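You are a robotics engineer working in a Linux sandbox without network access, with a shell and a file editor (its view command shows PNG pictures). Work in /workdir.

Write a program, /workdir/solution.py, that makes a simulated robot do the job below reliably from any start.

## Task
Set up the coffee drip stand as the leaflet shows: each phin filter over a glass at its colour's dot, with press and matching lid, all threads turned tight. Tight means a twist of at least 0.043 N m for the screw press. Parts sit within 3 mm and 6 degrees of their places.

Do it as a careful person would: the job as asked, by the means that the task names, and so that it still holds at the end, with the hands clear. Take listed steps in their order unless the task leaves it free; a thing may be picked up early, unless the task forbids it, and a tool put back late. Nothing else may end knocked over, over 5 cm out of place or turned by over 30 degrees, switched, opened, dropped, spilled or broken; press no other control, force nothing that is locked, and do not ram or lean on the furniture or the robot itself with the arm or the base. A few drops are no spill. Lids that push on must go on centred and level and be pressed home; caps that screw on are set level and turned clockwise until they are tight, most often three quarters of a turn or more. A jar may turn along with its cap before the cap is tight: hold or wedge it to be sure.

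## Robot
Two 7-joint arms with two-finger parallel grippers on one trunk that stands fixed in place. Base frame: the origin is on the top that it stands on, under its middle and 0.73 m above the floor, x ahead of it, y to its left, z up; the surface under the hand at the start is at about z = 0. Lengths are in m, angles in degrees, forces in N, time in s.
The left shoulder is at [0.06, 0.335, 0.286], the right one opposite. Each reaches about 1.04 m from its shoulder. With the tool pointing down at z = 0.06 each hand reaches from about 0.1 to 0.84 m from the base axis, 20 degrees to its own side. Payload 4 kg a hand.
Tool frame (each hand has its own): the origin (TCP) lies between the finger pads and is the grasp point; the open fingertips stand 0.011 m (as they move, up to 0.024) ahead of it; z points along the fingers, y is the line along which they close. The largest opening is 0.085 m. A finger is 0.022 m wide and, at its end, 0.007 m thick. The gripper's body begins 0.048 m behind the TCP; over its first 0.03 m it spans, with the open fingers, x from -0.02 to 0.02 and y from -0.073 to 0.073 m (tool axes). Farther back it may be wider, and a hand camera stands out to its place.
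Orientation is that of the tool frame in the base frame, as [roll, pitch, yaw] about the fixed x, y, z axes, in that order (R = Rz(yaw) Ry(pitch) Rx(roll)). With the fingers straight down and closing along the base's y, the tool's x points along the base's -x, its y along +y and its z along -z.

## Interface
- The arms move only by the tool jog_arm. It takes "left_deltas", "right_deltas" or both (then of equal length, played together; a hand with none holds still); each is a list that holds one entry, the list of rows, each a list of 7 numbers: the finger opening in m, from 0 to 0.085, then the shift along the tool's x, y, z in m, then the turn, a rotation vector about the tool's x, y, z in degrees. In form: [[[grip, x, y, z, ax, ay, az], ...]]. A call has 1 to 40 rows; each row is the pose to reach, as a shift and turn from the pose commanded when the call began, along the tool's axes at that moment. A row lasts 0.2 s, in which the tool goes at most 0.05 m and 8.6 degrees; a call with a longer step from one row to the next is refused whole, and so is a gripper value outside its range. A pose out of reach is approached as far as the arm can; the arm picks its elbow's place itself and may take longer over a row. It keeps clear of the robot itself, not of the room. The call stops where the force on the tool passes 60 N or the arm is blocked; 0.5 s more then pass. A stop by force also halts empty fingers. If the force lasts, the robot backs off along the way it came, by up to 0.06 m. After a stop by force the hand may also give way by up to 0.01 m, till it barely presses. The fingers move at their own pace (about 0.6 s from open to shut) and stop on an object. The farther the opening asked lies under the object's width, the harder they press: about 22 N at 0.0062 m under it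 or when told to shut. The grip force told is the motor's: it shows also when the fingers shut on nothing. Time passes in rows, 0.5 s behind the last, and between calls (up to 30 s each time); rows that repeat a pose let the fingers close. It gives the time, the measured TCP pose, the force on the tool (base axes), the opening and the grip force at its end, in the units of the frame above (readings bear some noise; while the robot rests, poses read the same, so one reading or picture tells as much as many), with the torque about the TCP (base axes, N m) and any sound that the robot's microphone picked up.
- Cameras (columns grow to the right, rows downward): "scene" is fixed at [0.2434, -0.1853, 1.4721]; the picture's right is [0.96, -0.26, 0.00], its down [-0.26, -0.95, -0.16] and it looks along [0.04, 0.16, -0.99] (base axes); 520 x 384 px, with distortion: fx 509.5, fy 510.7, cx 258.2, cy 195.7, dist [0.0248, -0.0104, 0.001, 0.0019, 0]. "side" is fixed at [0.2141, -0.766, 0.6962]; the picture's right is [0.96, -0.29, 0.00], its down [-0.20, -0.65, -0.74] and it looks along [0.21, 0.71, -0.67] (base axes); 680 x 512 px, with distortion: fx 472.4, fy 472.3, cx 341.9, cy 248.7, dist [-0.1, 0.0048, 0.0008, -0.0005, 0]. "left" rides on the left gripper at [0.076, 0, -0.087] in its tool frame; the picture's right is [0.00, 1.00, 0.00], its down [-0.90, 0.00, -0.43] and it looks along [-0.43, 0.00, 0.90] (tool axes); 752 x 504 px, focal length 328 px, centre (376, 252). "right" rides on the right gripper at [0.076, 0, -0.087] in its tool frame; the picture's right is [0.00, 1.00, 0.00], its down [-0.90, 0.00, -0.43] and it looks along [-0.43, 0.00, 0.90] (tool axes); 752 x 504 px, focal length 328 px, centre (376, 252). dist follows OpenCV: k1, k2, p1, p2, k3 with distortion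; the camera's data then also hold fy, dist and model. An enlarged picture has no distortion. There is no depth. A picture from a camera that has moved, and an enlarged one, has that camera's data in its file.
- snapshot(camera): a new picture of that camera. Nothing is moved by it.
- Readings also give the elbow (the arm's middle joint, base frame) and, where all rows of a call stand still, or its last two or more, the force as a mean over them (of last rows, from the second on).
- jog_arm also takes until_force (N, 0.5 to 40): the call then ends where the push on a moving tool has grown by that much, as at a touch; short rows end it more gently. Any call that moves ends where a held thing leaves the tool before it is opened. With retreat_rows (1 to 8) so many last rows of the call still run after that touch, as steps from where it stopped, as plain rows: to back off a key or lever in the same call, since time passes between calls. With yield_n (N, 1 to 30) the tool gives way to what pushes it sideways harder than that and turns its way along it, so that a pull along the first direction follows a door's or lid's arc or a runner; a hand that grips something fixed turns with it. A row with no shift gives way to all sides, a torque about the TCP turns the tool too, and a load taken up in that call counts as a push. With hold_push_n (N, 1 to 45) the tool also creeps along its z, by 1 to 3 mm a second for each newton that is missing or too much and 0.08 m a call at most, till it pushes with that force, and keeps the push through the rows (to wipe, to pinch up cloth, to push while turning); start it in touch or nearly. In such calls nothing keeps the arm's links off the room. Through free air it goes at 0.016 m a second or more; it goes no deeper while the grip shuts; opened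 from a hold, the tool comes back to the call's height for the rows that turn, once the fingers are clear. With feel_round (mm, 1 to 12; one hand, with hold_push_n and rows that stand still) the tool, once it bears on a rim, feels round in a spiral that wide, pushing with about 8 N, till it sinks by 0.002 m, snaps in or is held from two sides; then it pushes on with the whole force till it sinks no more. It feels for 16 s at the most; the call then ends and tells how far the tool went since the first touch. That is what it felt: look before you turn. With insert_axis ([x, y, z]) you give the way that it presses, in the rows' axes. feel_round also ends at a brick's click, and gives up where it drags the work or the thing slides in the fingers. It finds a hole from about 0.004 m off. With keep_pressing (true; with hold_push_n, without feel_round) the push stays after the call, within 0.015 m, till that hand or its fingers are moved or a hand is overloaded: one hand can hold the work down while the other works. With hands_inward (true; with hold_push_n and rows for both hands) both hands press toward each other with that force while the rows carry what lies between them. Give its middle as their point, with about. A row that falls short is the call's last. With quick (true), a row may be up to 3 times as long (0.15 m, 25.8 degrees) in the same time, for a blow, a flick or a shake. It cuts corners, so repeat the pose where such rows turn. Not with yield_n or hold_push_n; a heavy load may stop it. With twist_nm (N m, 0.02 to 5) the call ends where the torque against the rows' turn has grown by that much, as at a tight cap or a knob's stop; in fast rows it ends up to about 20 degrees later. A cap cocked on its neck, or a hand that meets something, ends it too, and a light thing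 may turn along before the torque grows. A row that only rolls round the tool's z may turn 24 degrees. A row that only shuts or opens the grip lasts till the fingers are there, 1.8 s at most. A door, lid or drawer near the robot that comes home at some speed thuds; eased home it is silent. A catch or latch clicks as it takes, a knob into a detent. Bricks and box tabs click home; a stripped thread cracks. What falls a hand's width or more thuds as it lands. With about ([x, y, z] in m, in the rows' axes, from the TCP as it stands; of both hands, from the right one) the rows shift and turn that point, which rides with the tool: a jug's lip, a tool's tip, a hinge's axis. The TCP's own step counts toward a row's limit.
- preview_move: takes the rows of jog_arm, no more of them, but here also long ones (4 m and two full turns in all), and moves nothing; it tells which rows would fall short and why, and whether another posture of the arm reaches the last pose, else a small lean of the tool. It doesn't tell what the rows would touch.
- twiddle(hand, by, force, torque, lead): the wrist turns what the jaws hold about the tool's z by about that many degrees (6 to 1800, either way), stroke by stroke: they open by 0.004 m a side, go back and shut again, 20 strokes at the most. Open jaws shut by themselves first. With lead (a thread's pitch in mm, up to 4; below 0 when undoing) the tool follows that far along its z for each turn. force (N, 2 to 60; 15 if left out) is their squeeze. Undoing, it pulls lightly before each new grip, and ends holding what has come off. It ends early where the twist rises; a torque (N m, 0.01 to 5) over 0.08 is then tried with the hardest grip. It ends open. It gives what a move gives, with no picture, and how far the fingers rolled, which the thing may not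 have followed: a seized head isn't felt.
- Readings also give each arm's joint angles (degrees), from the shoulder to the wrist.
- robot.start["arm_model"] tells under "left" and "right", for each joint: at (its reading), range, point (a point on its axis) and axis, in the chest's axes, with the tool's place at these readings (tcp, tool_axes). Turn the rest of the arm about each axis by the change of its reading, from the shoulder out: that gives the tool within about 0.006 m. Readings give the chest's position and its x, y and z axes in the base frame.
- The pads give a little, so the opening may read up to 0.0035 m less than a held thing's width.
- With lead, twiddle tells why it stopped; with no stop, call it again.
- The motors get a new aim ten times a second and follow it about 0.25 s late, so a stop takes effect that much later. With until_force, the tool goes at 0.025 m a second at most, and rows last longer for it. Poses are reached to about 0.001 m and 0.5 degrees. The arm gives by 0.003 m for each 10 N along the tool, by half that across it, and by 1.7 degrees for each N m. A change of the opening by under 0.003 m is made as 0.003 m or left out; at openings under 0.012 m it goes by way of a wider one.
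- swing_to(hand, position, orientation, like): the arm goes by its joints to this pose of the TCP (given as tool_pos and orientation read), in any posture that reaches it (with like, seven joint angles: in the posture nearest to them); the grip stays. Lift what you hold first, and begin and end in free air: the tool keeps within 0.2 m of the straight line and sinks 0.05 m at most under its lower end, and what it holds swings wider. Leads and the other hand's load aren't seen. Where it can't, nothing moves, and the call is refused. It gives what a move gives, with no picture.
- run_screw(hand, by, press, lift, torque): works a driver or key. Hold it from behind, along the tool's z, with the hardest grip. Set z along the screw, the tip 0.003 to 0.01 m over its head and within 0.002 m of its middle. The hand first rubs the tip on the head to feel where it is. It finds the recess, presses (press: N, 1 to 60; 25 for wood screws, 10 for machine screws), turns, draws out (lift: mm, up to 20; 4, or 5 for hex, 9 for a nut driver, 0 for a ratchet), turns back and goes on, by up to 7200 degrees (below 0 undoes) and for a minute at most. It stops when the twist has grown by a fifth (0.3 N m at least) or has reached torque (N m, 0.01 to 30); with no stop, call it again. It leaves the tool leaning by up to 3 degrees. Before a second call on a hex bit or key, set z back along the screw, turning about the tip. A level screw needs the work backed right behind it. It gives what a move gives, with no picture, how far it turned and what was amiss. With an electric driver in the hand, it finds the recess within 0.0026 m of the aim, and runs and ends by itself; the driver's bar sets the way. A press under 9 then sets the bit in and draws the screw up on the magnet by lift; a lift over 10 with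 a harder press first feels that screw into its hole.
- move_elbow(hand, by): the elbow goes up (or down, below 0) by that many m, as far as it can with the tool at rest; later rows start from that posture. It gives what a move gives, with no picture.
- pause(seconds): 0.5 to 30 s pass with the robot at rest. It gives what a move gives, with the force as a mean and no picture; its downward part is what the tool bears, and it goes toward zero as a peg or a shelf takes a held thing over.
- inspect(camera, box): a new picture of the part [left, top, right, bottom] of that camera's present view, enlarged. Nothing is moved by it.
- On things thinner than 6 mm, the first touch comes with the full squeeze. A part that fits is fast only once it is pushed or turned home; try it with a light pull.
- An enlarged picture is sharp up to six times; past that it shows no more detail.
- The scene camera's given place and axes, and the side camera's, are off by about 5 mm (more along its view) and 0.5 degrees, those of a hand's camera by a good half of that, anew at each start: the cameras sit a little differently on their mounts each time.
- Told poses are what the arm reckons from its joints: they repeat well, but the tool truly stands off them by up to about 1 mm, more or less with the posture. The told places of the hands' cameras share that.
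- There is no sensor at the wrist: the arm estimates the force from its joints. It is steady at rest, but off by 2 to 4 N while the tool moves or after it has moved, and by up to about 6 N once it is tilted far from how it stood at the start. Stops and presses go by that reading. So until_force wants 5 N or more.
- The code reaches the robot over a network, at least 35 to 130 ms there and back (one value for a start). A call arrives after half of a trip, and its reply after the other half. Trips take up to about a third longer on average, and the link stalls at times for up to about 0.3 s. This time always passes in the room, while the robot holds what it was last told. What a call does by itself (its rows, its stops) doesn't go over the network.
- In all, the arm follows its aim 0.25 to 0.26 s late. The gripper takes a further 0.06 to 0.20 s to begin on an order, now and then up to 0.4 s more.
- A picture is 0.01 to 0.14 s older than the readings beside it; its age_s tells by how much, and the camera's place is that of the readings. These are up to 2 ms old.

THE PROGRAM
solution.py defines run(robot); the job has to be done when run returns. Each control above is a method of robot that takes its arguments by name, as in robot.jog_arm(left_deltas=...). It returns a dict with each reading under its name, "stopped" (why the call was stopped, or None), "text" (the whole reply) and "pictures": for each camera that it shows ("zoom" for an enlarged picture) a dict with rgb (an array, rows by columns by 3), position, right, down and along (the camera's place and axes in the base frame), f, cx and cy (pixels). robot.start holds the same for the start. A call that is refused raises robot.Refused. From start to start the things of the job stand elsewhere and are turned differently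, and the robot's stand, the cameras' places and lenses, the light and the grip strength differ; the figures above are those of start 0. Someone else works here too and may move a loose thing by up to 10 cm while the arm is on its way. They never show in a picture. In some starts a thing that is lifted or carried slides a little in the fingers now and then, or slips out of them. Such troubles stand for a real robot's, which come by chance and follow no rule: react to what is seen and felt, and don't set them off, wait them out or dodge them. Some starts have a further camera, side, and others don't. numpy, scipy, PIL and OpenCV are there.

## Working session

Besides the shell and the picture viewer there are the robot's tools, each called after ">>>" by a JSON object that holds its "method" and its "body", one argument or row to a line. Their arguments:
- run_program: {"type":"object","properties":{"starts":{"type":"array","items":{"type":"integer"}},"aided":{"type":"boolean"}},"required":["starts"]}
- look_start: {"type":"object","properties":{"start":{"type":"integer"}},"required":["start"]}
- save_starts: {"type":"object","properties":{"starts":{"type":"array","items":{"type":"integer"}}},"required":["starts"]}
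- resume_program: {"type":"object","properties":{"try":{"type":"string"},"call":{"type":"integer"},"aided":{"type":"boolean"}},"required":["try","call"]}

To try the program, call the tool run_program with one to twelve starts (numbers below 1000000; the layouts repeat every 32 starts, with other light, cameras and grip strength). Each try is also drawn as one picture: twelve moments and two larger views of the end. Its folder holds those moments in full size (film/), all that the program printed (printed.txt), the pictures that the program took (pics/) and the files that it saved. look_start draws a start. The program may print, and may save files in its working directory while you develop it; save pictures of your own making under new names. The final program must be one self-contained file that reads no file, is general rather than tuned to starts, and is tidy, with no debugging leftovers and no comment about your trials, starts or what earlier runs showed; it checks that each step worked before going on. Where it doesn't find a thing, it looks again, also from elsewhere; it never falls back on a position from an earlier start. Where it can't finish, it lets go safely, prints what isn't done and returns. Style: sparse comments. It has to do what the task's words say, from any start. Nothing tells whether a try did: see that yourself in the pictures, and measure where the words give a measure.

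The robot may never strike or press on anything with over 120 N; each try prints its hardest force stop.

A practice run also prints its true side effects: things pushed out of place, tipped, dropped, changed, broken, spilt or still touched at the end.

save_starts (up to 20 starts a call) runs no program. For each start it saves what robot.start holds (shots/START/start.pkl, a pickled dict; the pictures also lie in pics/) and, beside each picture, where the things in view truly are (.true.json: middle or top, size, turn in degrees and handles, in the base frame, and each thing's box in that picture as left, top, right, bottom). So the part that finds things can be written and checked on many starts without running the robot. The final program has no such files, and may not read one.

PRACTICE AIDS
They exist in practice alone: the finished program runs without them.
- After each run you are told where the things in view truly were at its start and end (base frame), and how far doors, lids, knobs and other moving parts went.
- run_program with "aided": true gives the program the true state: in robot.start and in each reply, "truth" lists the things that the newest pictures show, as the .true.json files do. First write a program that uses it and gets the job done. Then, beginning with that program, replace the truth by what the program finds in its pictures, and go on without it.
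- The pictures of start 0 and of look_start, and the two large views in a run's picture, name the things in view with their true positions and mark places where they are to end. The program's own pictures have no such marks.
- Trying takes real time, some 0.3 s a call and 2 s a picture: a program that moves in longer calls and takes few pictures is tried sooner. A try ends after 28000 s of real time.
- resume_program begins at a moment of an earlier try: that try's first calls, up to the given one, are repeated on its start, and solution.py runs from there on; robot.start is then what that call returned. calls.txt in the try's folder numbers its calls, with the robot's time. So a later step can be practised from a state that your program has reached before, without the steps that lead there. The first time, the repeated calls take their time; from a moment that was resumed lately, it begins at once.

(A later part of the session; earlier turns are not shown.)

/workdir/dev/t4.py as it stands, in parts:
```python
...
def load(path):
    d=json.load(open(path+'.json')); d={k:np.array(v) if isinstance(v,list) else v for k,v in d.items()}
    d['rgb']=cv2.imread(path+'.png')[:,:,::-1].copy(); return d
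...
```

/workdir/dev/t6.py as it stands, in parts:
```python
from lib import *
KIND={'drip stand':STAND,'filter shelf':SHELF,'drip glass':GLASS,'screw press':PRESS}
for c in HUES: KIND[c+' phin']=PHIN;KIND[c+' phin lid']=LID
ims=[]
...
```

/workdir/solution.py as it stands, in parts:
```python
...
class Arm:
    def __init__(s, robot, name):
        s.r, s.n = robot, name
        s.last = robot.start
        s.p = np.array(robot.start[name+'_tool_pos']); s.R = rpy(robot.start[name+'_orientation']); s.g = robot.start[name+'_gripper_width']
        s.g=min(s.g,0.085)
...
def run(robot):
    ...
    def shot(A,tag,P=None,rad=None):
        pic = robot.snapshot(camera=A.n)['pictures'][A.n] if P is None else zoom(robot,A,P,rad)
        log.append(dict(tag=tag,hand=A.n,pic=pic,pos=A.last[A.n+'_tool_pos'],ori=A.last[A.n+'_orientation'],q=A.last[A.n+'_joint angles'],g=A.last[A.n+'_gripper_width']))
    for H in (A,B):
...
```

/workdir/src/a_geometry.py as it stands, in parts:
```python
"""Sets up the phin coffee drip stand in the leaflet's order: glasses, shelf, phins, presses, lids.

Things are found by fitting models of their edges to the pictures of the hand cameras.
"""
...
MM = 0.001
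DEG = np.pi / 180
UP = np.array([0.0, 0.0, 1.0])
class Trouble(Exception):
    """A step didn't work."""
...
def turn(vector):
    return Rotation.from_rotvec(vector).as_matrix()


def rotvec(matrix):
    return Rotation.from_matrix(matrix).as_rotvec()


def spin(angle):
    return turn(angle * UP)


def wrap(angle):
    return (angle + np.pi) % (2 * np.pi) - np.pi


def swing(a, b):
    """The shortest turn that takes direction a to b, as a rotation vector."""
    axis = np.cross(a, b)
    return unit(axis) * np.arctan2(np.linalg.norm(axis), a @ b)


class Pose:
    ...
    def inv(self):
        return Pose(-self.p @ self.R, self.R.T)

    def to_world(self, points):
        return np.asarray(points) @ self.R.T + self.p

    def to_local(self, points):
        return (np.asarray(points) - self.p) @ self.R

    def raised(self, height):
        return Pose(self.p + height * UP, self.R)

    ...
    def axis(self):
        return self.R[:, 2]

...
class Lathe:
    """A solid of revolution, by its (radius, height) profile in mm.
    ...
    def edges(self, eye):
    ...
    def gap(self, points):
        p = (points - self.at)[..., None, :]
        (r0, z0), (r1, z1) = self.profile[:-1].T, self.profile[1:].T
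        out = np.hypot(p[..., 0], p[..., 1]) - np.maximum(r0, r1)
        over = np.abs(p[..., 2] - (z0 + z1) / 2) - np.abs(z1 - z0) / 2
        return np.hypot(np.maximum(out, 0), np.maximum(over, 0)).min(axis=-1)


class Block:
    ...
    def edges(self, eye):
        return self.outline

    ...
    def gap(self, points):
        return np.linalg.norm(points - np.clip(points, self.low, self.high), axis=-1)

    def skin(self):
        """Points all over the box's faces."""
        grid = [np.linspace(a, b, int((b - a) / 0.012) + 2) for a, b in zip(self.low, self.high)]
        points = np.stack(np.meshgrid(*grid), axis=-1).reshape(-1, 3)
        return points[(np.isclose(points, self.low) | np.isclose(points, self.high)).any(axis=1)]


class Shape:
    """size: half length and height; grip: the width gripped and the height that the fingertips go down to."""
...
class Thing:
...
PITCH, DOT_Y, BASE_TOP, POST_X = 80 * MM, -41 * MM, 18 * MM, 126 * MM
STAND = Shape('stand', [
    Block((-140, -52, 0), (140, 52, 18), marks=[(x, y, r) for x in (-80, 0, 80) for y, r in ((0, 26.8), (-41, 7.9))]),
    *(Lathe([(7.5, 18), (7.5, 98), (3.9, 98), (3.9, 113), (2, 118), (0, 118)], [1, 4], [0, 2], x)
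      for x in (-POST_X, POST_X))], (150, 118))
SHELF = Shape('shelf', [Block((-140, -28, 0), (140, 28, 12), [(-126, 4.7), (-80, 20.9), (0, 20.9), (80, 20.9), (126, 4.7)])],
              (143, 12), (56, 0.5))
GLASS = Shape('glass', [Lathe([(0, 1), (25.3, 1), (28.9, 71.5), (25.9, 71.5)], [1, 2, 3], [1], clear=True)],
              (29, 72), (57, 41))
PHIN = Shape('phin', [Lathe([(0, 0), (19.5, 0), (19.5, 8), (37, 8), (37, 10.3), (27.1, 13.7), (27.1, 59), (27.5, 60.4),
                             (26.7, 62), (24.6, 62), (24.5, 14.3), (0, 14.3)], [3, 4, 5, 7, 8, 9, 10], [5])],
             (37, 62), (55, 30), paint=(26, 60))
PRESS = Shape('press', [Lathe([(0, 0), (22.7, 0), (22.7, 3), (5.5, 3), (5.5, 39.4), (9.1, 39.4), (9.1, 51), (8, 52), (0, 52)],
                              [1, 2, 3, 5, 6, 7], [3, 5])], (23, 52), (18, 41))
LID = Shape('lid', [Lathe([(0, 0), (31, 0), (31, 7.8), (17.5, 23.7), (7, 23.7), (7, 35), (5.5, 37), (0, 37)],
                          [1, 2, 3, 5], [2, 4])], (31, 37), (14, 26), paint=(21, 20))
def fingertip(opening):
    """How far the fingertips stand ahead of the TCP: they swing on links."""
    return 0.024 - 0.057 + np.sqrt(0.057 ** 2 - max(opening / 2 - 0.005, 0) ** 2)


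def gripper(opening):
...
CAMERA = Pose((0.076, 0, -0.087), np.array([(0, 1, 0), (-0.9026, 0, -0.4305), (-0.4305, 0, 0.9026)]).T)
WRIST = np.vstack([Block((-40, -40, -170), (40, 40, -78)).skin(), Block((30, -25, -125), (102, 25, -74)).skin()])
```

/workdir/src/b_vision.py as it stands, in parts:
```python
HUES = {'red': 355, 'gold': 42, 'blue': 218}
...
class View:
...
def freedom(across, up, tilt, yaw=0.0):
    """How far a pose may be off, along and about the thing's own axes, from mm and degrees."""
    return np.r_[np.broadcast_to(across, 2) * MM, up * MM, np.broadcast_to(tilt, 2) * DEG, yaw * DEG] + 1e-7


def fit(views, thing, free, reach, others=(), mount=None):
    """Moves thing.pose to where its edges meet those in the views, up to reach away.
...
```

View /workdir/v/a.png

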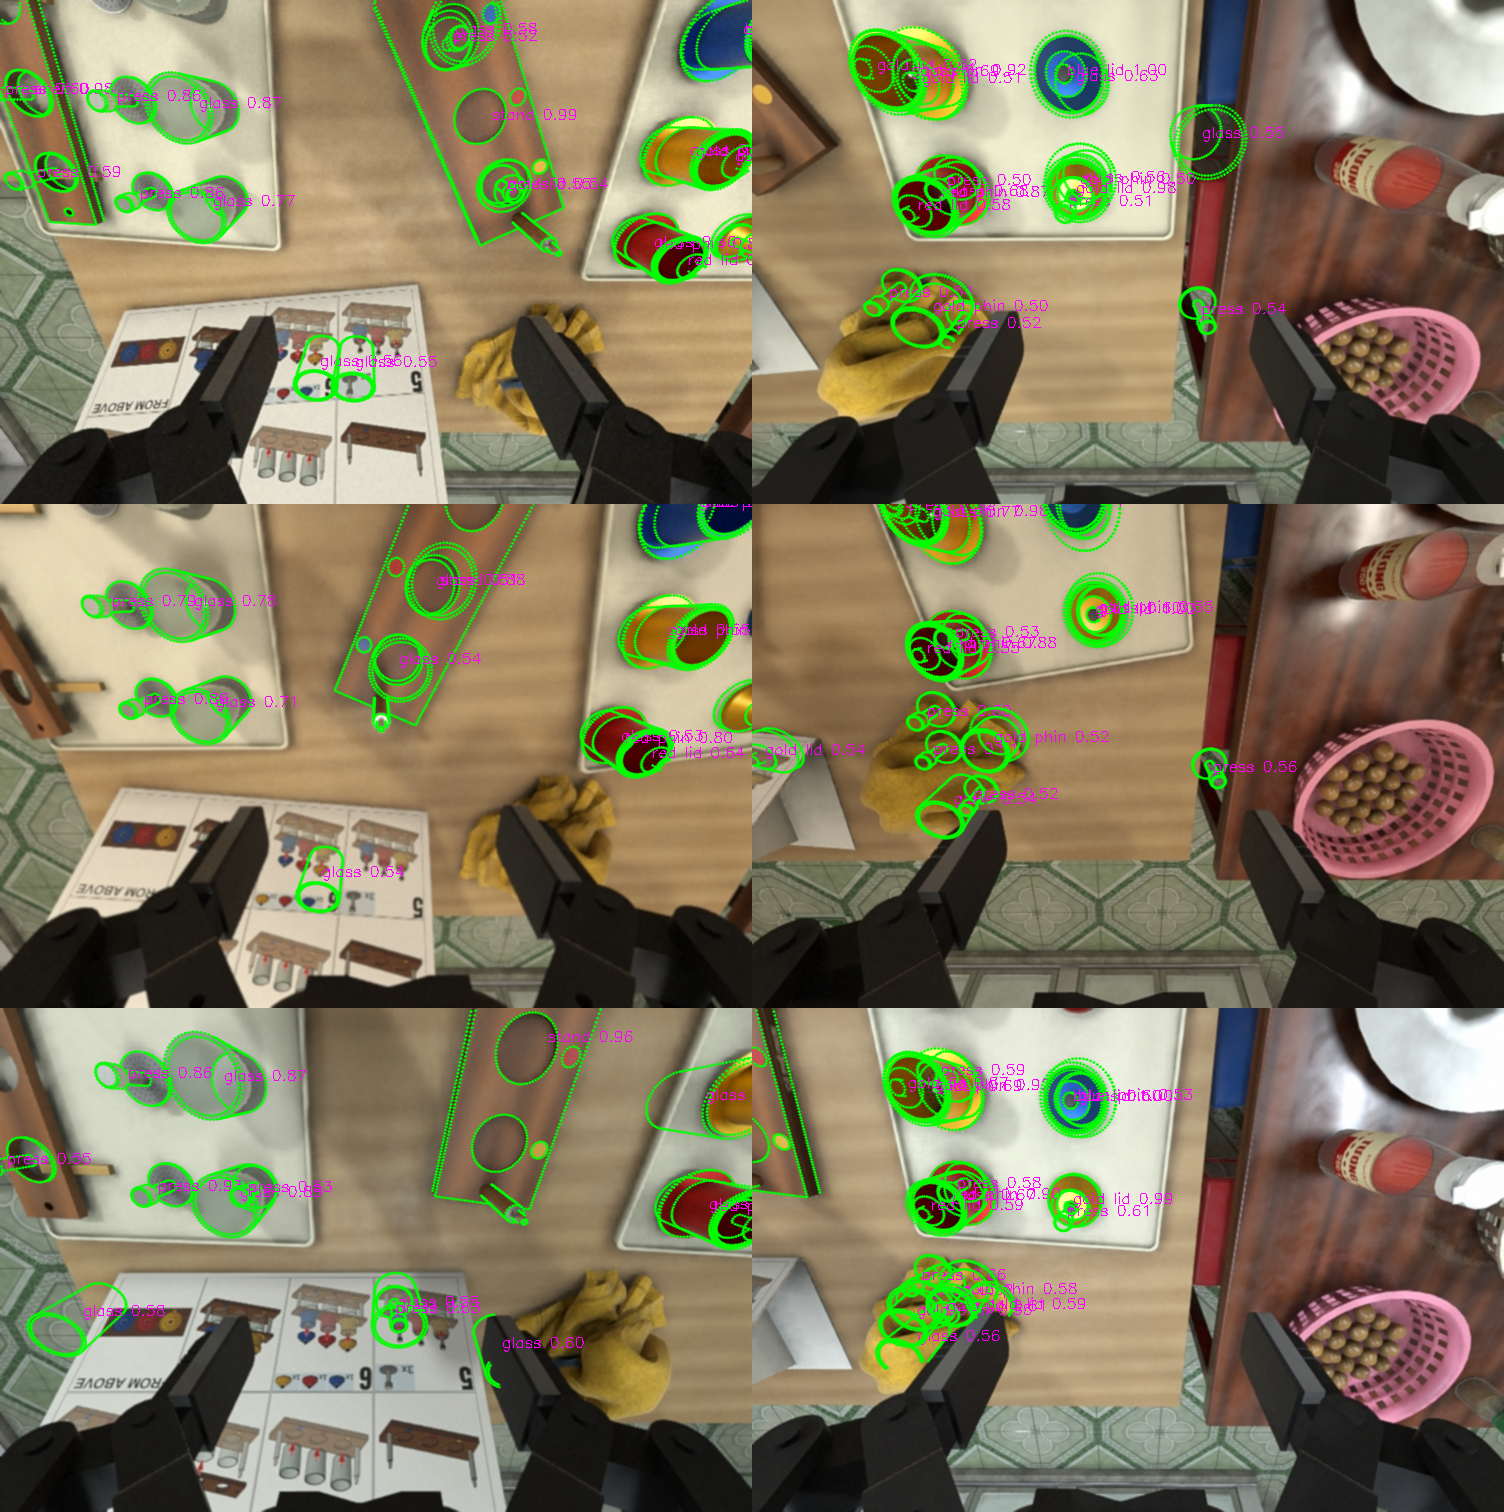

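```bash
cd /workdir; df -h . | tail -1; python3 -c "
import pickle,numpy as np
for i in range(22):
    s=pickle.load(open(f'shots/{i}/start.pkl','rb'))
    print(i,s['chest position'],s['arm_model']['left']['point'][1],s['arm_model']['right']['point'][1],s['left_joint angles'],s['right_joint angles'],s['left_orientation'],s['pictures']['left']['f'],s['pictures']['right']['f'])
"
cd src; cat > c_hand.py <<'EOF'


FLIP = np.diag([-1.0, 1, -1])
TOOL_LENGTH, SHORTEST, LONGEST = 0.31, 0.258, 0.715


class Dropped(Trouble):
    """The thing has left the fingers."""


def pointing_down(yaw, lean=0.0):
    """A tool orientation. The camera looks toward yaw, and the wrist leans away from it."""
    return spin(yaw) @ turn([0, lean, 0]) @ FLIP


class Hand:
    def __init__(self, robot, name):
        self.robot, self.name, self.side = robot, name, 1 if name == 'left' else -1
        self.shoulder = np.add(robot.start['chest position'], robot.start['arm_model'][name]['point'][1])
        self.mount = Pose()
        self.load = self.held = None
        self.note(robot.start)
        self.grip = min(self.opening, 0.085)

    def note(self, reply):
        key = self.name + '_'
        self.pose = Pose(reply[key + 'tool_pos'],
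                         Rotation.from_euler('xyz', reply[key + 'orientation'], degrees=True).as_matrix())
        self.opening, self.joints = reply[key + 'gripper_width'], np.array(reply[key + 'joint angles']) * DEG
        self.force, self.torque = np.array(reply[key + 'force']), np.array(reply[key + 'torque'])
        if self.load:
            self.load.pose = self.pose @ self.held
        return reply

    def wrist(self, pose):
        return pose.p - TOOL_LENGTH * pose.axis - self.shoulder

    def bearing(self, pose):
        x, y, _ = self.wrist(pose)
        return np.arctan2(y, x)

    def roll(self, pose):
        """About how far the last joint is from the middle of its range."""
        level = turn(swing(pose.axis, -UP)) @ pose.R
        return wrap(np.arctan2(level[1, 0], level[0, 0]) - self.bearing(pose))

    def reaches(self, pose):
        return SHORTEST < np.linalg.norm(self.wrist(pose)) < LONGEST and abs(self.roll(pose)) < 140 * DEG

    def rows(self, poses):
        steps = [self.pose.inv() @ pose for pose in poses]
        return {self.name + '_deltas': [[np.r_[self.grip, s.p, rotvec(s.R) / DEG].tolist() for s in steps]]}

    def jog(self, poses, **options):
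        """Goes through the poses and returns why it stopped, if it did."""
        for i in range(0, len(poses), 40):
            stopped = self.note(self.robot.jog_arm(**self.rows(poses[i:i + 40]), **options))['stopped']
            if self.load and self.opening < self.load.shape.width - 7 * MM:
                raise Dropped(f'the {self.load} slipped out of the fingers')
            if stopped:
                return stopped
        return None

    def route(self, *goals, step=0.045):
        """Poses through the goals, turning the way round that the last joint allows."""
        last_joint = -self.side * self.joints[6]
        a, roll, poses = self.pose, last_joint + wrap(self.roll(self.pose) - last_joint), []
        for b in goals:
            lean_a, lean_b = swing(-UP, a.axis), swing(-UP, b.axis)
            yaw_a, yaw_b = roll + self.bearing(a) + np.pi, self.roll(b) + self.bearing(b) + np.pi
            turning = abs(yaw_b - yaw_a) + np.linalg.norm(lean_b - lean_a)
            n = int(max(np.linalg.norm(b.p - a.p) / step, turning / (8.3 * DEG))) + 1
            poses += [Pose(a.p + t * (b.p - a.p), turn(lean_a + t * (lean_b - lean_a)) @ pointing_down(yaw_a + t * (yaw_b - yaw_a)))
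                      for t in np.arange(1, n + 1) / n]
            a, roll = b, self.roll(b)
        return poses

    def move(self, *goals, step=0.045):
        for _ in range(2):
            stopped = self.jog(self.route(*goals, step=step))
            if stopped:
                raise Trouble(f'the {self.name} arm stopped: {stopped}')
            goals, off = goals[-1:], goals[-1].inv() @ self.pose
            if np.linalg.norm(off.p) < 3 * MM and np.linalg.norm(rotvec(off.R)) < 1.5 * DEG:
                return
        raise Trouble(f'the {self.name} arm fell short')

    def trim(self, goal):
        """Takes out what is left of a move's error."""
        for _ in range(3):
            off = goal.inv() @ self.pose
            if np.linalg.norm(off.p[:2]) < 0.25 * MM and np.linalg.norm(rotvec(off.R)) < 0.25 * DEG:
                return
            self.jog(self.route(goal, step=0.02))

    def feel(self, goal, step, force=7):
        """Goes toward the goal; true if it touched something on the way."""
        return bool(self.jog(self.route(goal, step=step), until_force=force))

    def set_grip(self, opening):
        self.grip = float(np.clip(opening, 0, 0.085))
        self.jog([self.pose])

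    def look(self, *things):
        """A picture, enlarged to show the things if some are given."""
        picture = None
        if things:
            camera = self.pose @ CAMERA @ self.mount
            d = camera.to_local(np.vstack([thing.edges(camera.p)[0] for thing in things]))
            whole = self.robot.start['pictures'][self.name]
            size = np.array(whole['rgb'].shape[1::-1])
            uv = np.clip((whole['cx'], whole['cy']) + whole['f'] * d[:, :2] / np.maximum(d[:, 2:], 0.02), 0, size)
            part = size * max(((np.ptp(uv, axis=0) + 50) / size).max(), 0.3)
            if part[0] < 0.9 * size[0]:
                corner = np.clip((uv.min(axis=0) + uv.max(axis=0) - part) / 2, 0, size - part)
                box = np.r_[corner, corner + part].astype(int).tolist()
                picture = self.robot.inspect(camera=self.name, box=box)['pictures']['zoom']
        picture = picture or self.robot.snapshot(camera=self.name)['pictures'][self.name]
        return View(picture, self.mount, Thing(gripper(self.opening), self.pose))
EOF
cat > d_job.py <<'EOF'


FIXTURES = [Thing(Shape('robot', [Lathe([(0, 0), (r, 0), (r, top), (0, top)], [1], [])]), Pose((x, y, 0)))
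            for x, y, r, top in ((0.02, 0, 55, 900), (0.06, 0.335, 55, 350), (0.06, -0.335, 55, 350))]
FLOOR, HOVER = 6.5 * MM, 30 * MM
SEATS = {GLASS: (14, 4), SHELF: (98, 20), PHIN: (4, 8), PRESS: (30, 32), LID: (56, 12)}


class Job:
    def __init__(self, robot):
        self.robot = robot
        self.hands = self.right, self.left = Hand(robot, 'right'), Hand(robot, 'left')
        self.things, self.stand = [], None

    def others(self, *things):
        return [t for t in self.things if t not in things]

    def travel(self, hand, goal):
        """Up, across and down, clear of everything."""
        hang = 0.03 if hand.load is None else hand.pose.p[2] - hand.load.pose.p[2]
        top = max([0.12] + [t.pose.p[2] + t.shape.height for t in self.others(hand.load)])
        level = max(top + 0.02 + hang, 0.19)
        ends = [p.raised(level - p.p[2]) for p in (hand.pose, goal) ]
        way = [e for e, p in zip(ends, (hand.pose, goal)) if p.p[2] < level - 2 * MM]
        hand.move(*way, goal)

    def park(self, hand):
        place = np.array([0.3, hand.side * 0.55, 0.3])
        if np.linalg.norm(hand.pose.p - place) > 0.02:
            self.travel(hand, Pose(place, pointing_down(hand.bearing(Pose(place, FLIP)) + np.pi)))

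    def use(self, hand):
        self.park(self.left if hand is self.right else self.right)
        return hand

    def overview(self, hand, x, y, roll=0.0, height=0.27):
        """A picture from straight above a place."""
        yaw = hand.bearing(Pose((x, y, 0), FLIP)) + np.pi + roll
        R = pointing_down(yaw, 8 * DEG)
        self.travel(hand, Pose(np.array([x, y, height]) - R @ CAMERA.p * [1, 1, 0], R))
        return hand.look()

    def calibrate(self, hand):
        """Finds how the camera sits on the hand, from pictures of the stand."""
        x, y, _ = self.stand.pose.p
        bearing = hand.bearing(Pose((x, y, 0), FLIP))
        views = []
        for shift, z, roll in ((0.07, 0.28, 90), (-0.07, 0.28, 90), (0, 0.17, 90), (0, 0.17, -90), (0, 0.3, -90)):
            self.travel(hand, Pose((max(x, 0.26) + shift, y, z), pointing_down(bearing + np.pi + roll * DEG)))
            views.append(hand.look())
        return views

    def room(self, pose, opening, *ignored):
        """How far the hand at a pose stays from everything else."""
        points = pose.to_world(np.vstack([WRIST] + [block.skin() for block in gripper(opening).solids]))
        if points[:, 2].min() < FLOOR:
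            return -1
        near = [t for t in self.others(*ignored) + FIXTURES if np.linalg.norm((t.middle - pose.p)[:2]) < t.shape.radius + 0.25]
        return min([t.gap(points).min() for t in near] + [0.015])

    def best_turn(self, hand, pose, grasp, thing, opening):
        """The cost of the best way to turn a grasp about a thing at a pose, and the thing's frame for it."""
        best = np.inf, None
        for angle in np.arange(0, 360, 15 if thing.shape.round else 180) * DEG:
            frame = pose @ Pose(R=spin(angle))
            tool = frame @ grasp
            if tool.axis[2] < -0.5 and hand.reaches(tool) and hand.reaches(tool.raised(0.06)):
                room = self.room(tool, opening, thing)
                cost = (hand.roll(tool) / 2) ** 2 + 4 * (1 - room / 0.015) ** 2
                if room > 2 * MM and cost < best[0]:
                    best = cost, frame
        return best

    def plan(self, thing, goal):
        shape, options = thing.shape, []
        for lean in np.array((0, -8, -15, -22, -30) if shape in (GLASS, PHIN, LID) else (0,)) * DEG:
            R = pointing_down(0, lean)
            tips = UP * (shape.tips + (0.011 * abs(np.sin(lean)) if shape is LID else 0))
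            depth = min((shape.height - shape.tips) / 2, 0.015)
            grasp = Pose(tips + UP * depth - R[:, 2] * (fingertip(shape.width) - depth), R)
            for hand in self.hands:
                pick, frame = self.best_turn(hand, thing.pose, grasp, thing, min(shape.width + 0.024, 0.085))
                if frame:
                    place, target = self.best_turn(hand, goal, grasp, thing, shape.width + 0.01)
                    if target:
                        far = 5 * (hand.side * thing.pose.p[1] < -0.05)
                        options.append((pick + place + far + 6 * abs(lean), hand, grasp, frame, target))
        if not options:
            raise Trouble(f'no grasp takes the {thing} to its place')
        return min(options, key=lambda option: option[0])[1:]

    def pick(self, hand, thing, grasp):
        shape = thing.shape
        hand.grip = min(shape.width + 0.024, 0.085)
        above = shape.height - shape.tips + 0.015
        self.travel(hand, (thing.pose @ grasp).raised(above + HOVER))
        free = freedom(3, 2, 1) if shape.round else freedom(4, 3, (3, 2), 2)
        quality = fit([hand.look(thing)], thing, free, 5 * MM, self.others(thing))
        print('pick', thing, hand.name, quality, thing.pose.p, thing.pose.tilt / DEG, hand.joints / DEG)
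        goal = thing.pose @ grasp
        hand.move(goal.raised(above))
        hand.trim(goal.raised(above))
        touched = hand.feel(goal, 5 * MM)
        print('  down', touched, (hand.pose.p - goal.p) / MM, hand.force)
        hand.set_grip(0)
        print('  shut', hand.opening, hand.force)
        hand.load, hand.held = thing, hand.pose.inv() @ thing.pose

    def place(self, hand, thing, support, x, target):
        shape = thing.shape
        z, entry = np.array(SEATS[shape]) * MM
        turned = support.pose.R.T @ target.R

        def tool():
            return support.pose @ Pose((x, 0, z), turned) @ hand.held.inv()

        self.travel(hand, tool().raised(entry + 0.015))
        view = hand.look(thing, support)
        before = hand.held
        q1 = fit([view], thing, freedom((2, 0.7), 2, (0.7, 3), 0 if shape.round else 0.7), 4 * MM, self.others(thing))
        hand.held = hand.pose.inv() @ thing.pose
        old = support.pose
        q2 = fit([view], support, freedom(2, 0.5, 0, 0 if support.shape.round else 1), 4 * MM, self.others(support))
        print('place', thing, round(q1, 2), round(q2, 2), 'held', hand.held.p / MM, 'change', (hand.held.p - before.p) / MM, rotvec(hand.held.R @ before.R.T) / DEG, 'support', (support.pose.p - old.p) / MM, hand.joints / DEG)
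        goal = tool()
        hand.move(goal.raised(entry + 3 * MM))
        hand.trim(goal.raised(entry + 3 * MM))
        print('  above', (hand.pose.p - goal.p) / MM, hand.force)
        if shape is PRESS:
            return goal
        touched = hand.feel(goal.raised(-8 * MM), 1.5 * MM, 6)
        print('  down', touched, (hand.pose.p - goal.p) / MM, hand.force)
        hand.load = None
        hand.set_grip(shape.width + 0.012)
        hand.move(hand.pose.raised(shape.height - shape.tips + 0.03))
        view = hand.look(thing)
        q1 = fit([view], thing, freedom(2, 2, 1, 0 if shape.round else 1), 4 * MM, self.others(thing))
        q2 = fit([view], support, freedom(2, 0.5, 0, 0 if support.shape.round else 1), 4 * MM, self.others(support))
        print('  after', round(q1, 2), round(q2, 2), support.pose.to_local(thing.pose.p) / MM, thing.pose.tilt / DEG)

    def bring(self, thing, support, x):
        goal = support.pose @ Pose((x, 0, SEATS[thing.shape][0] * MM))
        hand, grasp, thing.pose, target = self.plan(thing, goal)
        self.pick(self.use(hand), thing, grasp)
        return hand, self.place(hand, thing, support, x, target)
EOF
cat > z_exp1.py <<'EOF'

import pickle
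np.set_printoptions(precision=2, suppress=True, linewidth=200)
KIND={'drip stand':STAND,'filter shelf':SHELF,'drip glass':GLASS,'screw press':PRESS}
for c in HUES: KIND[c+' phin']=PHIN;KIND[c+' phin lid']=LID
def save(job,name):
    pickle.dump(dict(things=[(t.shape.name,t.colour,t.pose.p,t.pose.R) for t in job.things],
        hands=[(h.mount.p,h.mount.R,h.grip,h.load and job.things.index(h.load),h.held and (h.held.p,h.held.R)) for h in job.hands]),open(name+'.pkl','wb'))
def run(robot):
    job=Job(robot)
    for t in robot.start['truth']:
        if t['name'] in KIND:
            sh=KIND[t['name']]
            job.things.append(Thing(sh,Pose([*t['centre'][:2],t['foot_top_z'][0]],spin(t['yaw']*DEG)),t['name'].split()[0] if sh.paint else None))
    print([str(t) for t in job.things])
    of=lambda sh:[t for t in job.things if t.shape is sh]
    job.stand=stand=of(STAND)[0]; shelf=of(SHELF)[0]
    for hand in job.left,job.right:
        views=job.calibrate(job.use(hand))
        for k in (1,2,3,4,5): q=fit(views[:k],stand,freedom(3,0.3,0,2),12*MM,mount=hand.mount)
        q=fit(views,stand,freedom(3,0.01,0,2),2*MM,mount=hand.mount)
        print(hand.name,q,hand.mount.p/MM,rotvec(hand.mount.R)/DEG,stand.pose.p/MM,rotvec(stand.pose.R)/DEG)
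        for v in views:
            t=Thing(STAND,stand.pose); q=fit([v],t,freedom(3,3,0,2),2*MM); print('   ',round(q,2),(t.pose.p-stand.pose.p)/MM,rotvec(t.pose.R@stand.pose.R.T)/DEG)
        job.overview(hand,0.32,hand.side*0.33)
    for g,x in zip(of(GLASS),(-PITCH,0,PITCH)): job.bring(g,stand,x)
    job.bring(shelf,stand,0)
    phins={t.colour:t for t in of(PHIN)}
    for c,x in zip(('gold','red','blue'),(-PITCH,0,PITCH)):
        job.bring(phins[c],shelf,shelf.pose.to_local(stand.pose.to_world((x,0,0)))[0].round(2))
    job.bring(of(PRESS)[1],phins['red'],0)
    save(job,'state')
EOF
cat a_geometry.py b_vision.py c_hand.py d_job.py z_exp1.py > ../solution.py
```

```text
/dev/vda        252G  1.7G   80G   3% /
0 [0.0, -0.0, 0.2858] [0.0601, 0.3354, 0.0] [0.0636, -0.334, 0.0] [1.0, 18.8, 32.1, 93.6, -10.5, 70.6, -146.6] [41.9, 18.7, -3.3, 83.3, 1.1, 78.1, 134.8] [180.0, 0.0, 179.8] 328.3 328.3
1 [-0.0003, -0.0001, 0.2857] [0.0621, 0.3349, 0.0] [0.0641, -0.3335, 0.0] [23.0, 12.3, 57.2, 89.2, -10.4, 84.2, -145.3] [49.5, 25.0, 0.3, 78.0, -0.1, 77.0, 130.7] [180.0, 0.0, 179.9] 328.3 328.3
2 [-0.0001, -0.0, 0.2857] [0.0596, 0.3354, 0.0] [0.0641, -0.3334, 0.0] [-3.8, 24.4, 37.1, 80.4, -14.7, 80.1, -139.0] [50.1, 21.9, 4.1, 76.7, -1.7, 81.4, 133.9] [-180.0, 0.0, 180.0] 328.3 328.3
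3 [-0.0001, -0.0002, 0.2858] [0.065, 0.328, 0.0] [0.064, -0.3336, 0.0] [111.4, -33.3, 80.7, 98.6, 32.9, 87.9, 146.1] [48.7, 23.2, 1.1, 79.5, -0.5, 77.3, 132.4] [180.0, 0.1, 180.0] 328.3 328.3
4 [-0.0002, -0.0002, 0.2859] [0.0602, 0.3354, 0.0] [0.0641, -0.3335, 0.0] [2.0, 27.8, 44.9, 77.4, -19.3, 82.5, -138.0] [49.7, 27.5, -0.9, 81.3, 0.4, 71.3, 129.3] [-180.0, 0.0, 180.0] 328.3 328.3
5 [-0.0, 0.0, 0.2858] [0.0607, 0.3353, 0.0] [0.064, -0.3336, 0.0] [8.0, 23.1, 46.5, 80.2, -16.6, 83.7, -142.0] [47.9, 22.9, 0.0, 78.1, 0.0, 78.9, 132.0] [180.0, 0.0, 179.9] 328.3 328.3
6 [0.0001, -0.0001, 0.2859] [0.0629, 0.3345, 0.0] [0.0639, -0.3337, 0.0] [32.3, 18.1, 56.9, 100.1, -16.0, 70.5, -151.2] [46.2, 20.5, -0.3, 76.1, 0.1, 83.3, 133.5] [180.0, 0.0, 179.9] 328.3 328.3
7 [0.0001, -0.0002, 0.2859] [0.06, 0.3354, 0.0] [0.0635, -0.3341, 0.0] [0.2, 26.7, 38.5, 82.0, -16.7, 77.0, -141.0] [40.3, 17.6, -4.1, 84.0, 1.3, 78.5, 135.4] [180.0, 0.0, -180.0] 328.3 328.3
8 [0.0, -0.0001, 0.2857] [0.0578, 0.3349, 0.0] [0.0642, -0.3334, 0.0] [-23.8, 24.8, 19.2, 84.6, -8.4, 72.0, -136.0] [50.9, 23.6, 3.7, 77.7, -1.5, 78.6, 132.7] [-180.0, 0.0, -180.0] 328.3 328.3
9 [-0.0, -0.0, 0.286] [0.0622, 0.3349, 0.0] [0.0636, -0.334, 0.0] [24.2, 22.5, 41.5, 95.3, -15.8, 68.2, -158.9] [42.5, 19.4, -2.9, 84.5, 1.0, 76.0, 134.5] [180.0, 0.0, 180.0] 328.3 328.3
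10 [0.0001, -0.0, 0.2859] [0.0573, 0.3347, 0.0] [0.0641, -0.3335, 0.0] [-29.6, 22.5, 16.4, 84.3, -6.5, 74.2, -133.5] [49.0, 38.0, 4.8, 54.3, -3.0, 87.8, 134.9] [180.0, 0.0, -180.0] 328.3 328.3
11 [-0.0, -0.0001, 0.2859] [0.059, 0.3353, 0.0] [0.0643, -0.3333, 0.0] [-10.7, 28.3, 30.3, 79.5, -14.3, 76.0, -138.5] [52.5, 24.2, 4.8, 69.5, -2.0, 86.4, 132.2] [180.0, 0.1, -180.0] 328.3 328.3
12 [-0.0, -0.0001, 0.2857] [0.0603, 0.3354, 0.0] [0.0616, -0.3351, 0.0] [3.3, 16.6, 30.4, 88.6, -8.5, 77.0, -152.0] [17.7, 25.9, -24.0, 81.7, 10.6, 74.7, 137.7] [180.0, 0.0, 179.9] 328.3 328.3
13 [0.0001, -0.0, 0.2859] [0.061, 0.3353, 0.0] [0.0638, -0.3338, 0.0] [10.5, 13.8, 39.0, 98.5, -9.1, 71.0, -149.3] [45.7, 22.0, -0.6, 85.5, 0.2, 72.5, 133.7] [180.0, -0.1, -180.0] 328.3 328.3
14 [-0.0001, 0.0001, 0.2858] [0.0575, 0.3348, 0.0] [0.0641, -0.3335, 0.0] [-27.5, 22.8, 16.4, 81.6, -6.5, 76.5, -135.8] [49.0, 24.1, -0.1, 75.8, 0.1, 80.1, 130.9] [-180.0, 0.0, 180.0] 328.3 328.3
15 [0.0001, -0.0001, 0.2861] [0.0608, 0.3353, 0.0] [0.0641, -0.3335, 0.0] [8.6, 11.6, 31.9, 93.5, -6.3, 76.7, -155.8] [49.1, 26.1, 0.1, 83.1, 0.0, 70.8, 130.9] [180.0, 0.0, 180.0] 328.3 328.3
16 [-0.0002, 0.0001, 0.2857] [0.0616, 0.3351, 0.0] [0.0638, -0.3338, 0.0] [16.9, 18.5, 36.1, 83.4, -10.8, 81.6, -160.7] [44.6, 21.9, -1.3, 88.1, 0.5, 70.0, 134.0] [180.0, 0.0, 180.0] 328.3 328.3
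17 [-0.0001, -0.0, 0.2857] [0.0608, 0.3353, 0.0] [0.064, -0.3336, 0.0] [8.3, 11.3, 35.1, 89.2, -6.6, 81.5, -152.7] [47.6, 21.0, 1.1, 74.0, -0.4, 85.0, 133.4] [-180.0, 0.0, 179.9] 328.3 328.3
18 [0.0001, -0.0, 0.2858] [0.0626, 0.3347, 0.0] [0.0643, -0.3332, 0.0] [28.4, 21.2, 64.5, 99.4, -20.0, 72.2, -139.2] [53.0, 27.0, 2.5, 72.6, -1.2, 80.3, 129.4] [-180.0, 0.0, 180.0] 328.3 328.3
19 [0.0002, 0.0, 0.2857] [0.0603, 0.3354, 0.0] [0.064, -0.3335, 0.0] [3.4, 12.5, 30.2, 87.3, -6.3, 81.9, -152.9] [48.9, 24.4, -0.1, 78.6, 0.0, 76.9, 131.0] [180.0, 0.0, -180.0] 328.3 328.3
20 [0.0001, 0.0001, 0.2859] [0.0601, 0.3354, 0.0] [0.0632, -0.3343, 0.0] [1.1, 31.4, 39.1, 81.2, -20.0, 74.4, -140.9] [36.7, 16.6, -7.5, 86.0, 2.2, 77.6, 135.6] [-180.0, 0.0, -179.9] 328.3 328.3
21 [0.0002, -0.0001, 0.286] [0.0606, 0.3353, 0.0] [0.0642, -0.3334, 0.0] [5.9, 12.8, 34.8, 100.2, -7.8, 69.4, -148.9] [51.3, 28.1, 0.6, 80.2, -0.3, 71.7, 129.2] [180.0, 0.0, 179.9] 328.3 328.3
```

>>> {"method": "run_program", "body": {
  "starts": [0],
  "aided": true
}}

```text
start 0: the program crashed; ended at 112 s after 80 calls; force stops 0; side effects: none; picture: runs/006_start0/film.png
truly, at the start (base frame, m): drip stand middle [0.318, 0.079, 0.059], turned -152.0 degrees; filter shelf middle [0.294, -0.381, 0.021], turned -4.0 degrees; drip glass middle [0.208, -0.196, 0.042], turned -94.0 degrees; gold phin middle [0.355, 0.304, 0.037], turned -90.0 degrees; gold phin lid middle [0.462, 0.434, 0.025], turned -90.0 degrees; drip glass middle [0.308, -0.204, 0.042], turned -94.0 degrees; red phin middle [0.462, 0.304, 0.037], turned -90.0 degrees; red phin lid middle [0.248, 0.434, 0.025], turned -90.0 degrees; drip glass middle [0.407, -0.212, 0.042], turned -94.0 degrees; blue phin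 middle [0.248, 0.304, 0.037], turned -90.0 degrees; blue phin lid middle [0.355, 0.434, 0.025], turned -90.0 degrees; screw press middle [0.201, -0.283, 0.032], turned -94.0 degrees; screw press middle [0.301, -0.29, 0.032], turned -94.0 degrees; screw press middle [0.401, -0.298, 0.032], turned -94.0 degrees; table chilli sauce bottle flip cap middle [0.43, 0.699, 0.177], turned to -0.0 degrees (shut 0.0, open 150.0); table chilli sauce bottle middle [0.43, 0.7, 0.091], turned 20.0 degrees
truly, at the end (base frame, m): drip stand middle [0.318, 0.079, 0.059], turned -152.0 degrees; filter shelf middle [0.294, -0.381, 0.021], turned -4.0 degrees; drip glass middle [0.388, 0.116, 0.049], turned -93.0 degrees; gold phin middle [0.355, 0.304, 0.037], turned -90.0 degrees; gold phin lid middle [0.462, 0.434, 0.025], turned -90.0 degrees; drip glass middle [0.317, 0.079, 0.049], turned -62.0 degrees; red phin middle [0.462, 0.304, 0.037], turned -90.0 degrees; red phin lid middle [0.248, 0.434, 0.025], turned -90.0 degrees; drip glass middle [0.246, 0.041, 0.049], turned -63.0 degrees; blue phin middle [0.248, 0.304, 0.037], turned -90.0 degrees; blue phin lid middle [0.355, 0.434, 0.025], turned -90.0 degrees; screw press middle [0.201, -0.283, 0.032], turned -94.0 degrees; screw press middle [0.301, -0.291, 0.032], turned -94.0 degrees; screw press middle [0.401, -0.298, 0.032], turned -94.0 degrees; table chilli sauce bottle middle [0.43, 0.7, 0.091], turned 20.0 degrees; phin tray middle [0.355, 0.389, 0.007], turned -90.0 degrees
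truly, parts that move: table chilli sauce bottle flip cap turns from 0 (shut) to 150 (open) degrees: -0 at the start, -0 to -0 on the way, -0 at the end
.69] [ 0.27 -0.71 -0.03] [317.51  79.29  -0.06] [   0.     -0.   -152.11]
    0.98 [0.22 0.25 0.69] [-0.   -0.   -0.01]
    0.9 [-0.28  0.42  0.69] [ 0.   -0.    0.03]
    0.87 [-0.01 -0.38 -0.48] [-0.   -0.   -0.05]
    0.94 [-0.11 -0.08  0.11] [0.   0.   0.03]
    0.97 [0.4  0.07 0.46] [0.   0.   0.01]
pick glass right 0.82975686 [ 0.21 -0.2   0.01] 0.42071932156321606 [ 98.2  13.4  67.  137.3 -14.7  46.5  20.9]
  down False [-0.51 -0.39  0.48] [ 1.3 -1.5 -0.2]
  shut 0.0554 [ 0.6 -1.4  0.5]
place glass 0.93 0.8 held [ 7.8   0.6  60.06] change [-0.88  0.49  0.12] [ 0.35 -0.08 -0.05] support [-0.86 -1.38 -0.93] [ 74.   55.7  45.3  70.6 -37.   76.5  14. ]
  above [ 0.36 -0.34  6.22] [ 0.9 -1.8 -2.2]
  down True [ 0.06 -0.14 -0.88] [ 0.5 -0.6 -1.4]
  after 0.99 0.55 [-79.38  -0.2   13.06] 0.4113262236689722
pick glass right 0.88357985 [ 0.31 -0.2   0.01] 0.2728064949329984 [ 76.4  17.5  61.7 131.7 -23.   42.2  28. ]
  down False [-0.11 -0.7  -0.38] [ 0.3 -1.8 -0.1]
  shut 0.0573 [ 1.  -2.1  0.1]
place glass 0.94 0.85 held [-0.13 -0.09 60.34] change [-0.58  0.38  0.48] [ 0.76  0.14 -0.  ] support [ 0.01 -1.17 -0.35] [ 83.9  42.9  42.7  97.4 -35.   53.7  30.4]
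  above [0.76 0.34 7.06] [ 2.1 -2.3 -0.3]
  down True [-0.64  0.14 -0.74] [ 0.6 -1.9 -0.6]
  after 0.95 0.81 [-0.1  -0.69 13.55] 0.32063534043521547
pick glass right 0.8963166 [ 0.41 -0.21  0.01] 0.252336562817781 [ 58.9  28.4  56.2 117.  -30.8  50.9  40.2]
  down False [-0.23 -0.44 -0.2 ] [ 0.9 -2.5  0.8]
  shut 0.0573 [ 0.8 -2.4  0.3]
place glass 0.93 0.9 held [-0.31  0.3  60.18] change [-0.42  1.03  0.15] [0.12 0.16 0.  ] support [ 0.24 -0.42  0.28] [ 91.9  35.8  41.7 111.2 -32.9  45.3  26.3]
  above [-0.18 -0.49  6.69] [ 1.3 -1.4 -1.1]
  down True [ 0.22  0.01 -0.31] [ 0.3 -2.2  1. ]
  after 0.98 0.69 [80.38 -0.38 13.5 ] 0.3449690372170606
Traceback (most recent call last):
  File "solution.py", line 722, in run
    job.bring(shelf,stand,0)
    ~~~~~~~~~^^^^^^^^^^^^^^^
  File "solution.py", line 693, in bring
    hand, grasp, thing.pose, target = self.plan(thing, goal)
                                      ~~~~~~~~~^^^^^^^^^^^^^
  File "solution.py", line 639, in plan
    raise Trouble(f'no grasp takes the {thing} to its place')
<run_path>.Trouble: no grasp takes the shelf to its place
```

```bash
cd /workdir; cat $(ls -d runs/* | tail -1)/printed.txt
```

```text
['stand', 'shelf', 'glass', 'gold phin', 'gold lid', 'glass', 'red phin', 'red lid', 'glass', 'blue phin', 'blue lid', 'press', 'press', 'press']
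left 0.9406202 [-2.74 -1.32  0.94] [ 0.3  -0.1   0.26] [318.47  79.79  -0.14] [   0.     -0.   -152.18]
    0.92 [0.45 0.36 0.85] [ 0.  0. -0.]
    0.99 [-0.56  0.07  0.12] [-0.   -0.   -0.03]
    0.98 [ 0.2  -0.23  0.05] [-0.   -0.   -0.05]
    0.99 [ 0.27 -0.08 -0.08] [0.   0.   0.05]
    0.95 [-0.45  0.16  0.49] [ 0.   -0.    0.05]
right 0.9182793 [-4.77 -2.7   4.69] [ 0.27 -0.71 -0.03] [317.51  79.29  -0.06] [   0.     -0.   -152.11]
    0.98 [0.22 0.25 0.69] [-0.   -0.   -0.01]
    0.9 [-0.28  0.42  0.69] [ 0.   -0.    0.03]
    0.87 [-0.01 -0.38 -0.48] [-0.   -0.   -0.05]
    0.94 [-0.11 -0.08  0.11] [0.   0.   0.03]
    0.97 [0.4  0.07 0.46] [0.   0.   0.01]
pick glass right 0.82975686 [ 0.21 -0.2   0.01] 0.42071932156321606 [ 98.2  13.4  67.  137.3 -14.7  46.5  20.9]
  down False [-0.51 -0.39  0.48] [ 1.3 -1.5 -0.2]
  shut 0.0554 [ 0.6 -1.4  0.5]
place glass 0.93 0.8 held [ 7.8   0.6  60.06] change [-0.88  0.49  0.12] [ 0.35 -0.08 -0.05] support [-0.86 -1.38 -0.93] [ 74.   55.7  45.3  70.6 -37.   76.5  14. ]
  above [ 0.36 -0.34  6.22] [ 0.9 -1.8 -2.2]
  down True [ 0.06 -0.14 -0.88] [ 0.5 -0.6 -1.4]
  after 0.99 0.55 [-79.38  -0.2   13.06] 0.4113262236689722
pick glass right 0.88357985 [ 0.31 -0.2   0.01] 0.2728064949329984 [ 76.4  17.5  61.7 131.7 -23.   42.2  28. ]
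  down False [-0.11 -0.7  -0.38] [ 0.3 -1.8 -0.1]
  shut 0.0573 [ 1.  -2.1  0.1]
place glass 0.94 0.85 held [-0.13 -0.09 60.34] change [-0.58  0.38  0.48] [ 0.76  0.14 -0.  ] support [ 0.01 -1.17 -0.35] [ 83.9  42.9  42.7  97.4 -35.   53.7  30.4]
  above [0.76 0.34 7.06] [ 2.1 -2.3 -0.3]
  down True [-0.64  0.14 -0.74] [ 0.6 -1.9 -0.6]
  after 0.95 0.81 [-0.1  -0.69 13.55] 0.32063534043521547
pick glass right 0.8963166 [ 0.41 -0.21  0.01] 0.252336562817781 [ 58.9  28.4  56.2 117.  -30.8  50.9  40.2]
  down False [-0.23 -0.44 -0.2 ] [ 0.9 -2.5  0.8]
  shut 0.0573 [ 0.8 -2.4  0.3]
place glass 0.93 0.9 held [-0.31  0.3  60.18] change [-0.42  1.03  0.15] [0.12 0.16 0.  ] support [ 0.24 -0.42  0.28] [ 91.9  35.8  41.7 111.2 -32.9  45.3  26.3]
  above [-0.18 -0.49  6.69] [ 1.3 -1.4 -1.1]
  down True [ 0.22  0.01 -0.31] [ 0.3 -2.2  1. ]
  after 0.98 0.69 [80.38 -0.38 13.5 ] 0.3449690372170606
Traceback (most recent call last):
  File "solution.py", line 722, in run
    job.bring(shelf,stand,0)
    ~~~~~~~~~^^^^^^^^^^^^^^^
  File "solution.py", line 693, in bring
    hand, grasp, thing.pose, target = self.plan(thing, goal)
                                      ~~~~~~~~~^^^^^^^^^^^^^
  File "solution.py", line 639, in plan
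    raise Trouble(f'no grasp takes the {thing} to its place')
<run_path>.Trouble: no grasp takes the shelf to its place
```

```bash
cd /workdir/src; cat > z_exp2.py <<'EOF'

np.set_printoptions(precision=2, suppress=True, linewidth=200)
def run(robot):
    job=Job(robot); A,B=job.hands
    job.travel(B,Pose((0.33,0.5,0.3),pointing_down(-150*DEG)))
    job.travel(A,Pose((0.32,0.08,0.27),pointing_down(-120*DEG)))
    print(A.joints/DEG)
    r=A.note(robot.move_elbow(hand='right',by=0.2)); print(r['t'],r['stopped'],A.joints/DEG,r['right_elbow'],r['text'][-200:])
    cmd=np.zeros(3); p0=A.pose.p.copy(); R=A.pose.R
    def step(d,n=1):
        nonlocal cmd
        d=np.array(d)*MM; cmd=cmd+d
        r=A.note(robot.jog_arm(right_deltas=[[[0.085,*(R.T@d*k/n),0,0,0] for k in range(1,n+1)]]))
        print(r['t'],d/MM,'err',(A.pose.p-p0-cmd)/MM,rotvec(A.pose.R@R.T)/DEG,A.force,A.torque)
    for d in [(0,0,0),(0,0,0),(0.3,0,0),(0.3,0,0),(0.3,0,0),(0.3,0,0),(-0.3,0,0),(-0.3,0,0),(-0.3,0,0),(-0.3,0,0),(0,0.3,0),(0,0.3,0),(0,0.3,0),(0,-0.3,0),(0,-0.3,0),(0,-0.3,0),(0,-0.3,0),(0,0,0)]: step(d)
    for d in [(0,0,-10),(0,0,-10),(0,0,-10),(0.5,0,-3),(0,0,-3),(0,0.5,-3),(0,0,-3),(-0.5,-0.5,-3),(0,0,-3),(0,0,-3),(0,0,0),(0,0,20),(0,0,20),(0,0,-20),(20,0,0),(0,0,-10),(0,20,0),(0,0,-10)]: step(d,2)
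    r=A.note(robot.pause(seconds=2)); print('pause',(A.pose.p-p0-cmd)/MM)
    job.travel(A,Pose((0.35,0.05,0.3),pointing_down(-180*DEG)))
    job.travel(B,Pose((0.35,0.33,0.4),pointing_down(-90*DEG,-50*DEG)))
    B.look()
    A.set_grip(0.018); B.look()
    job.travel(A,Pose((0.35,0.05,0.3),pointing_down(-90*DEG)))
    B.look(); A.set_grip(0.057); B.look(); A.set_grip(0.08); B.look()
    job.travel(B,Pose((0.3,0.3,0.35),pointing_down(-140*DEG,-40*DEG)))
    B.look()
    t=robot.swing_to(hand='right',position=[0.3,-0.5,0.3],orientation=[180,0,-30],like=[-35,0,0,120,0,60,0]); print(t['text'])
    t=robot.swing_to(hand='right',position=[0.32,0.08,0.25],orientation=[180,0,100],like=[58,30,0,90,0,60,40]); print(t['text'])
EOF
cat a_geometry.py b_vision.py c_hand.py d_job.py z_exp2.py > ../solution.py
```

```text
(no output)
```

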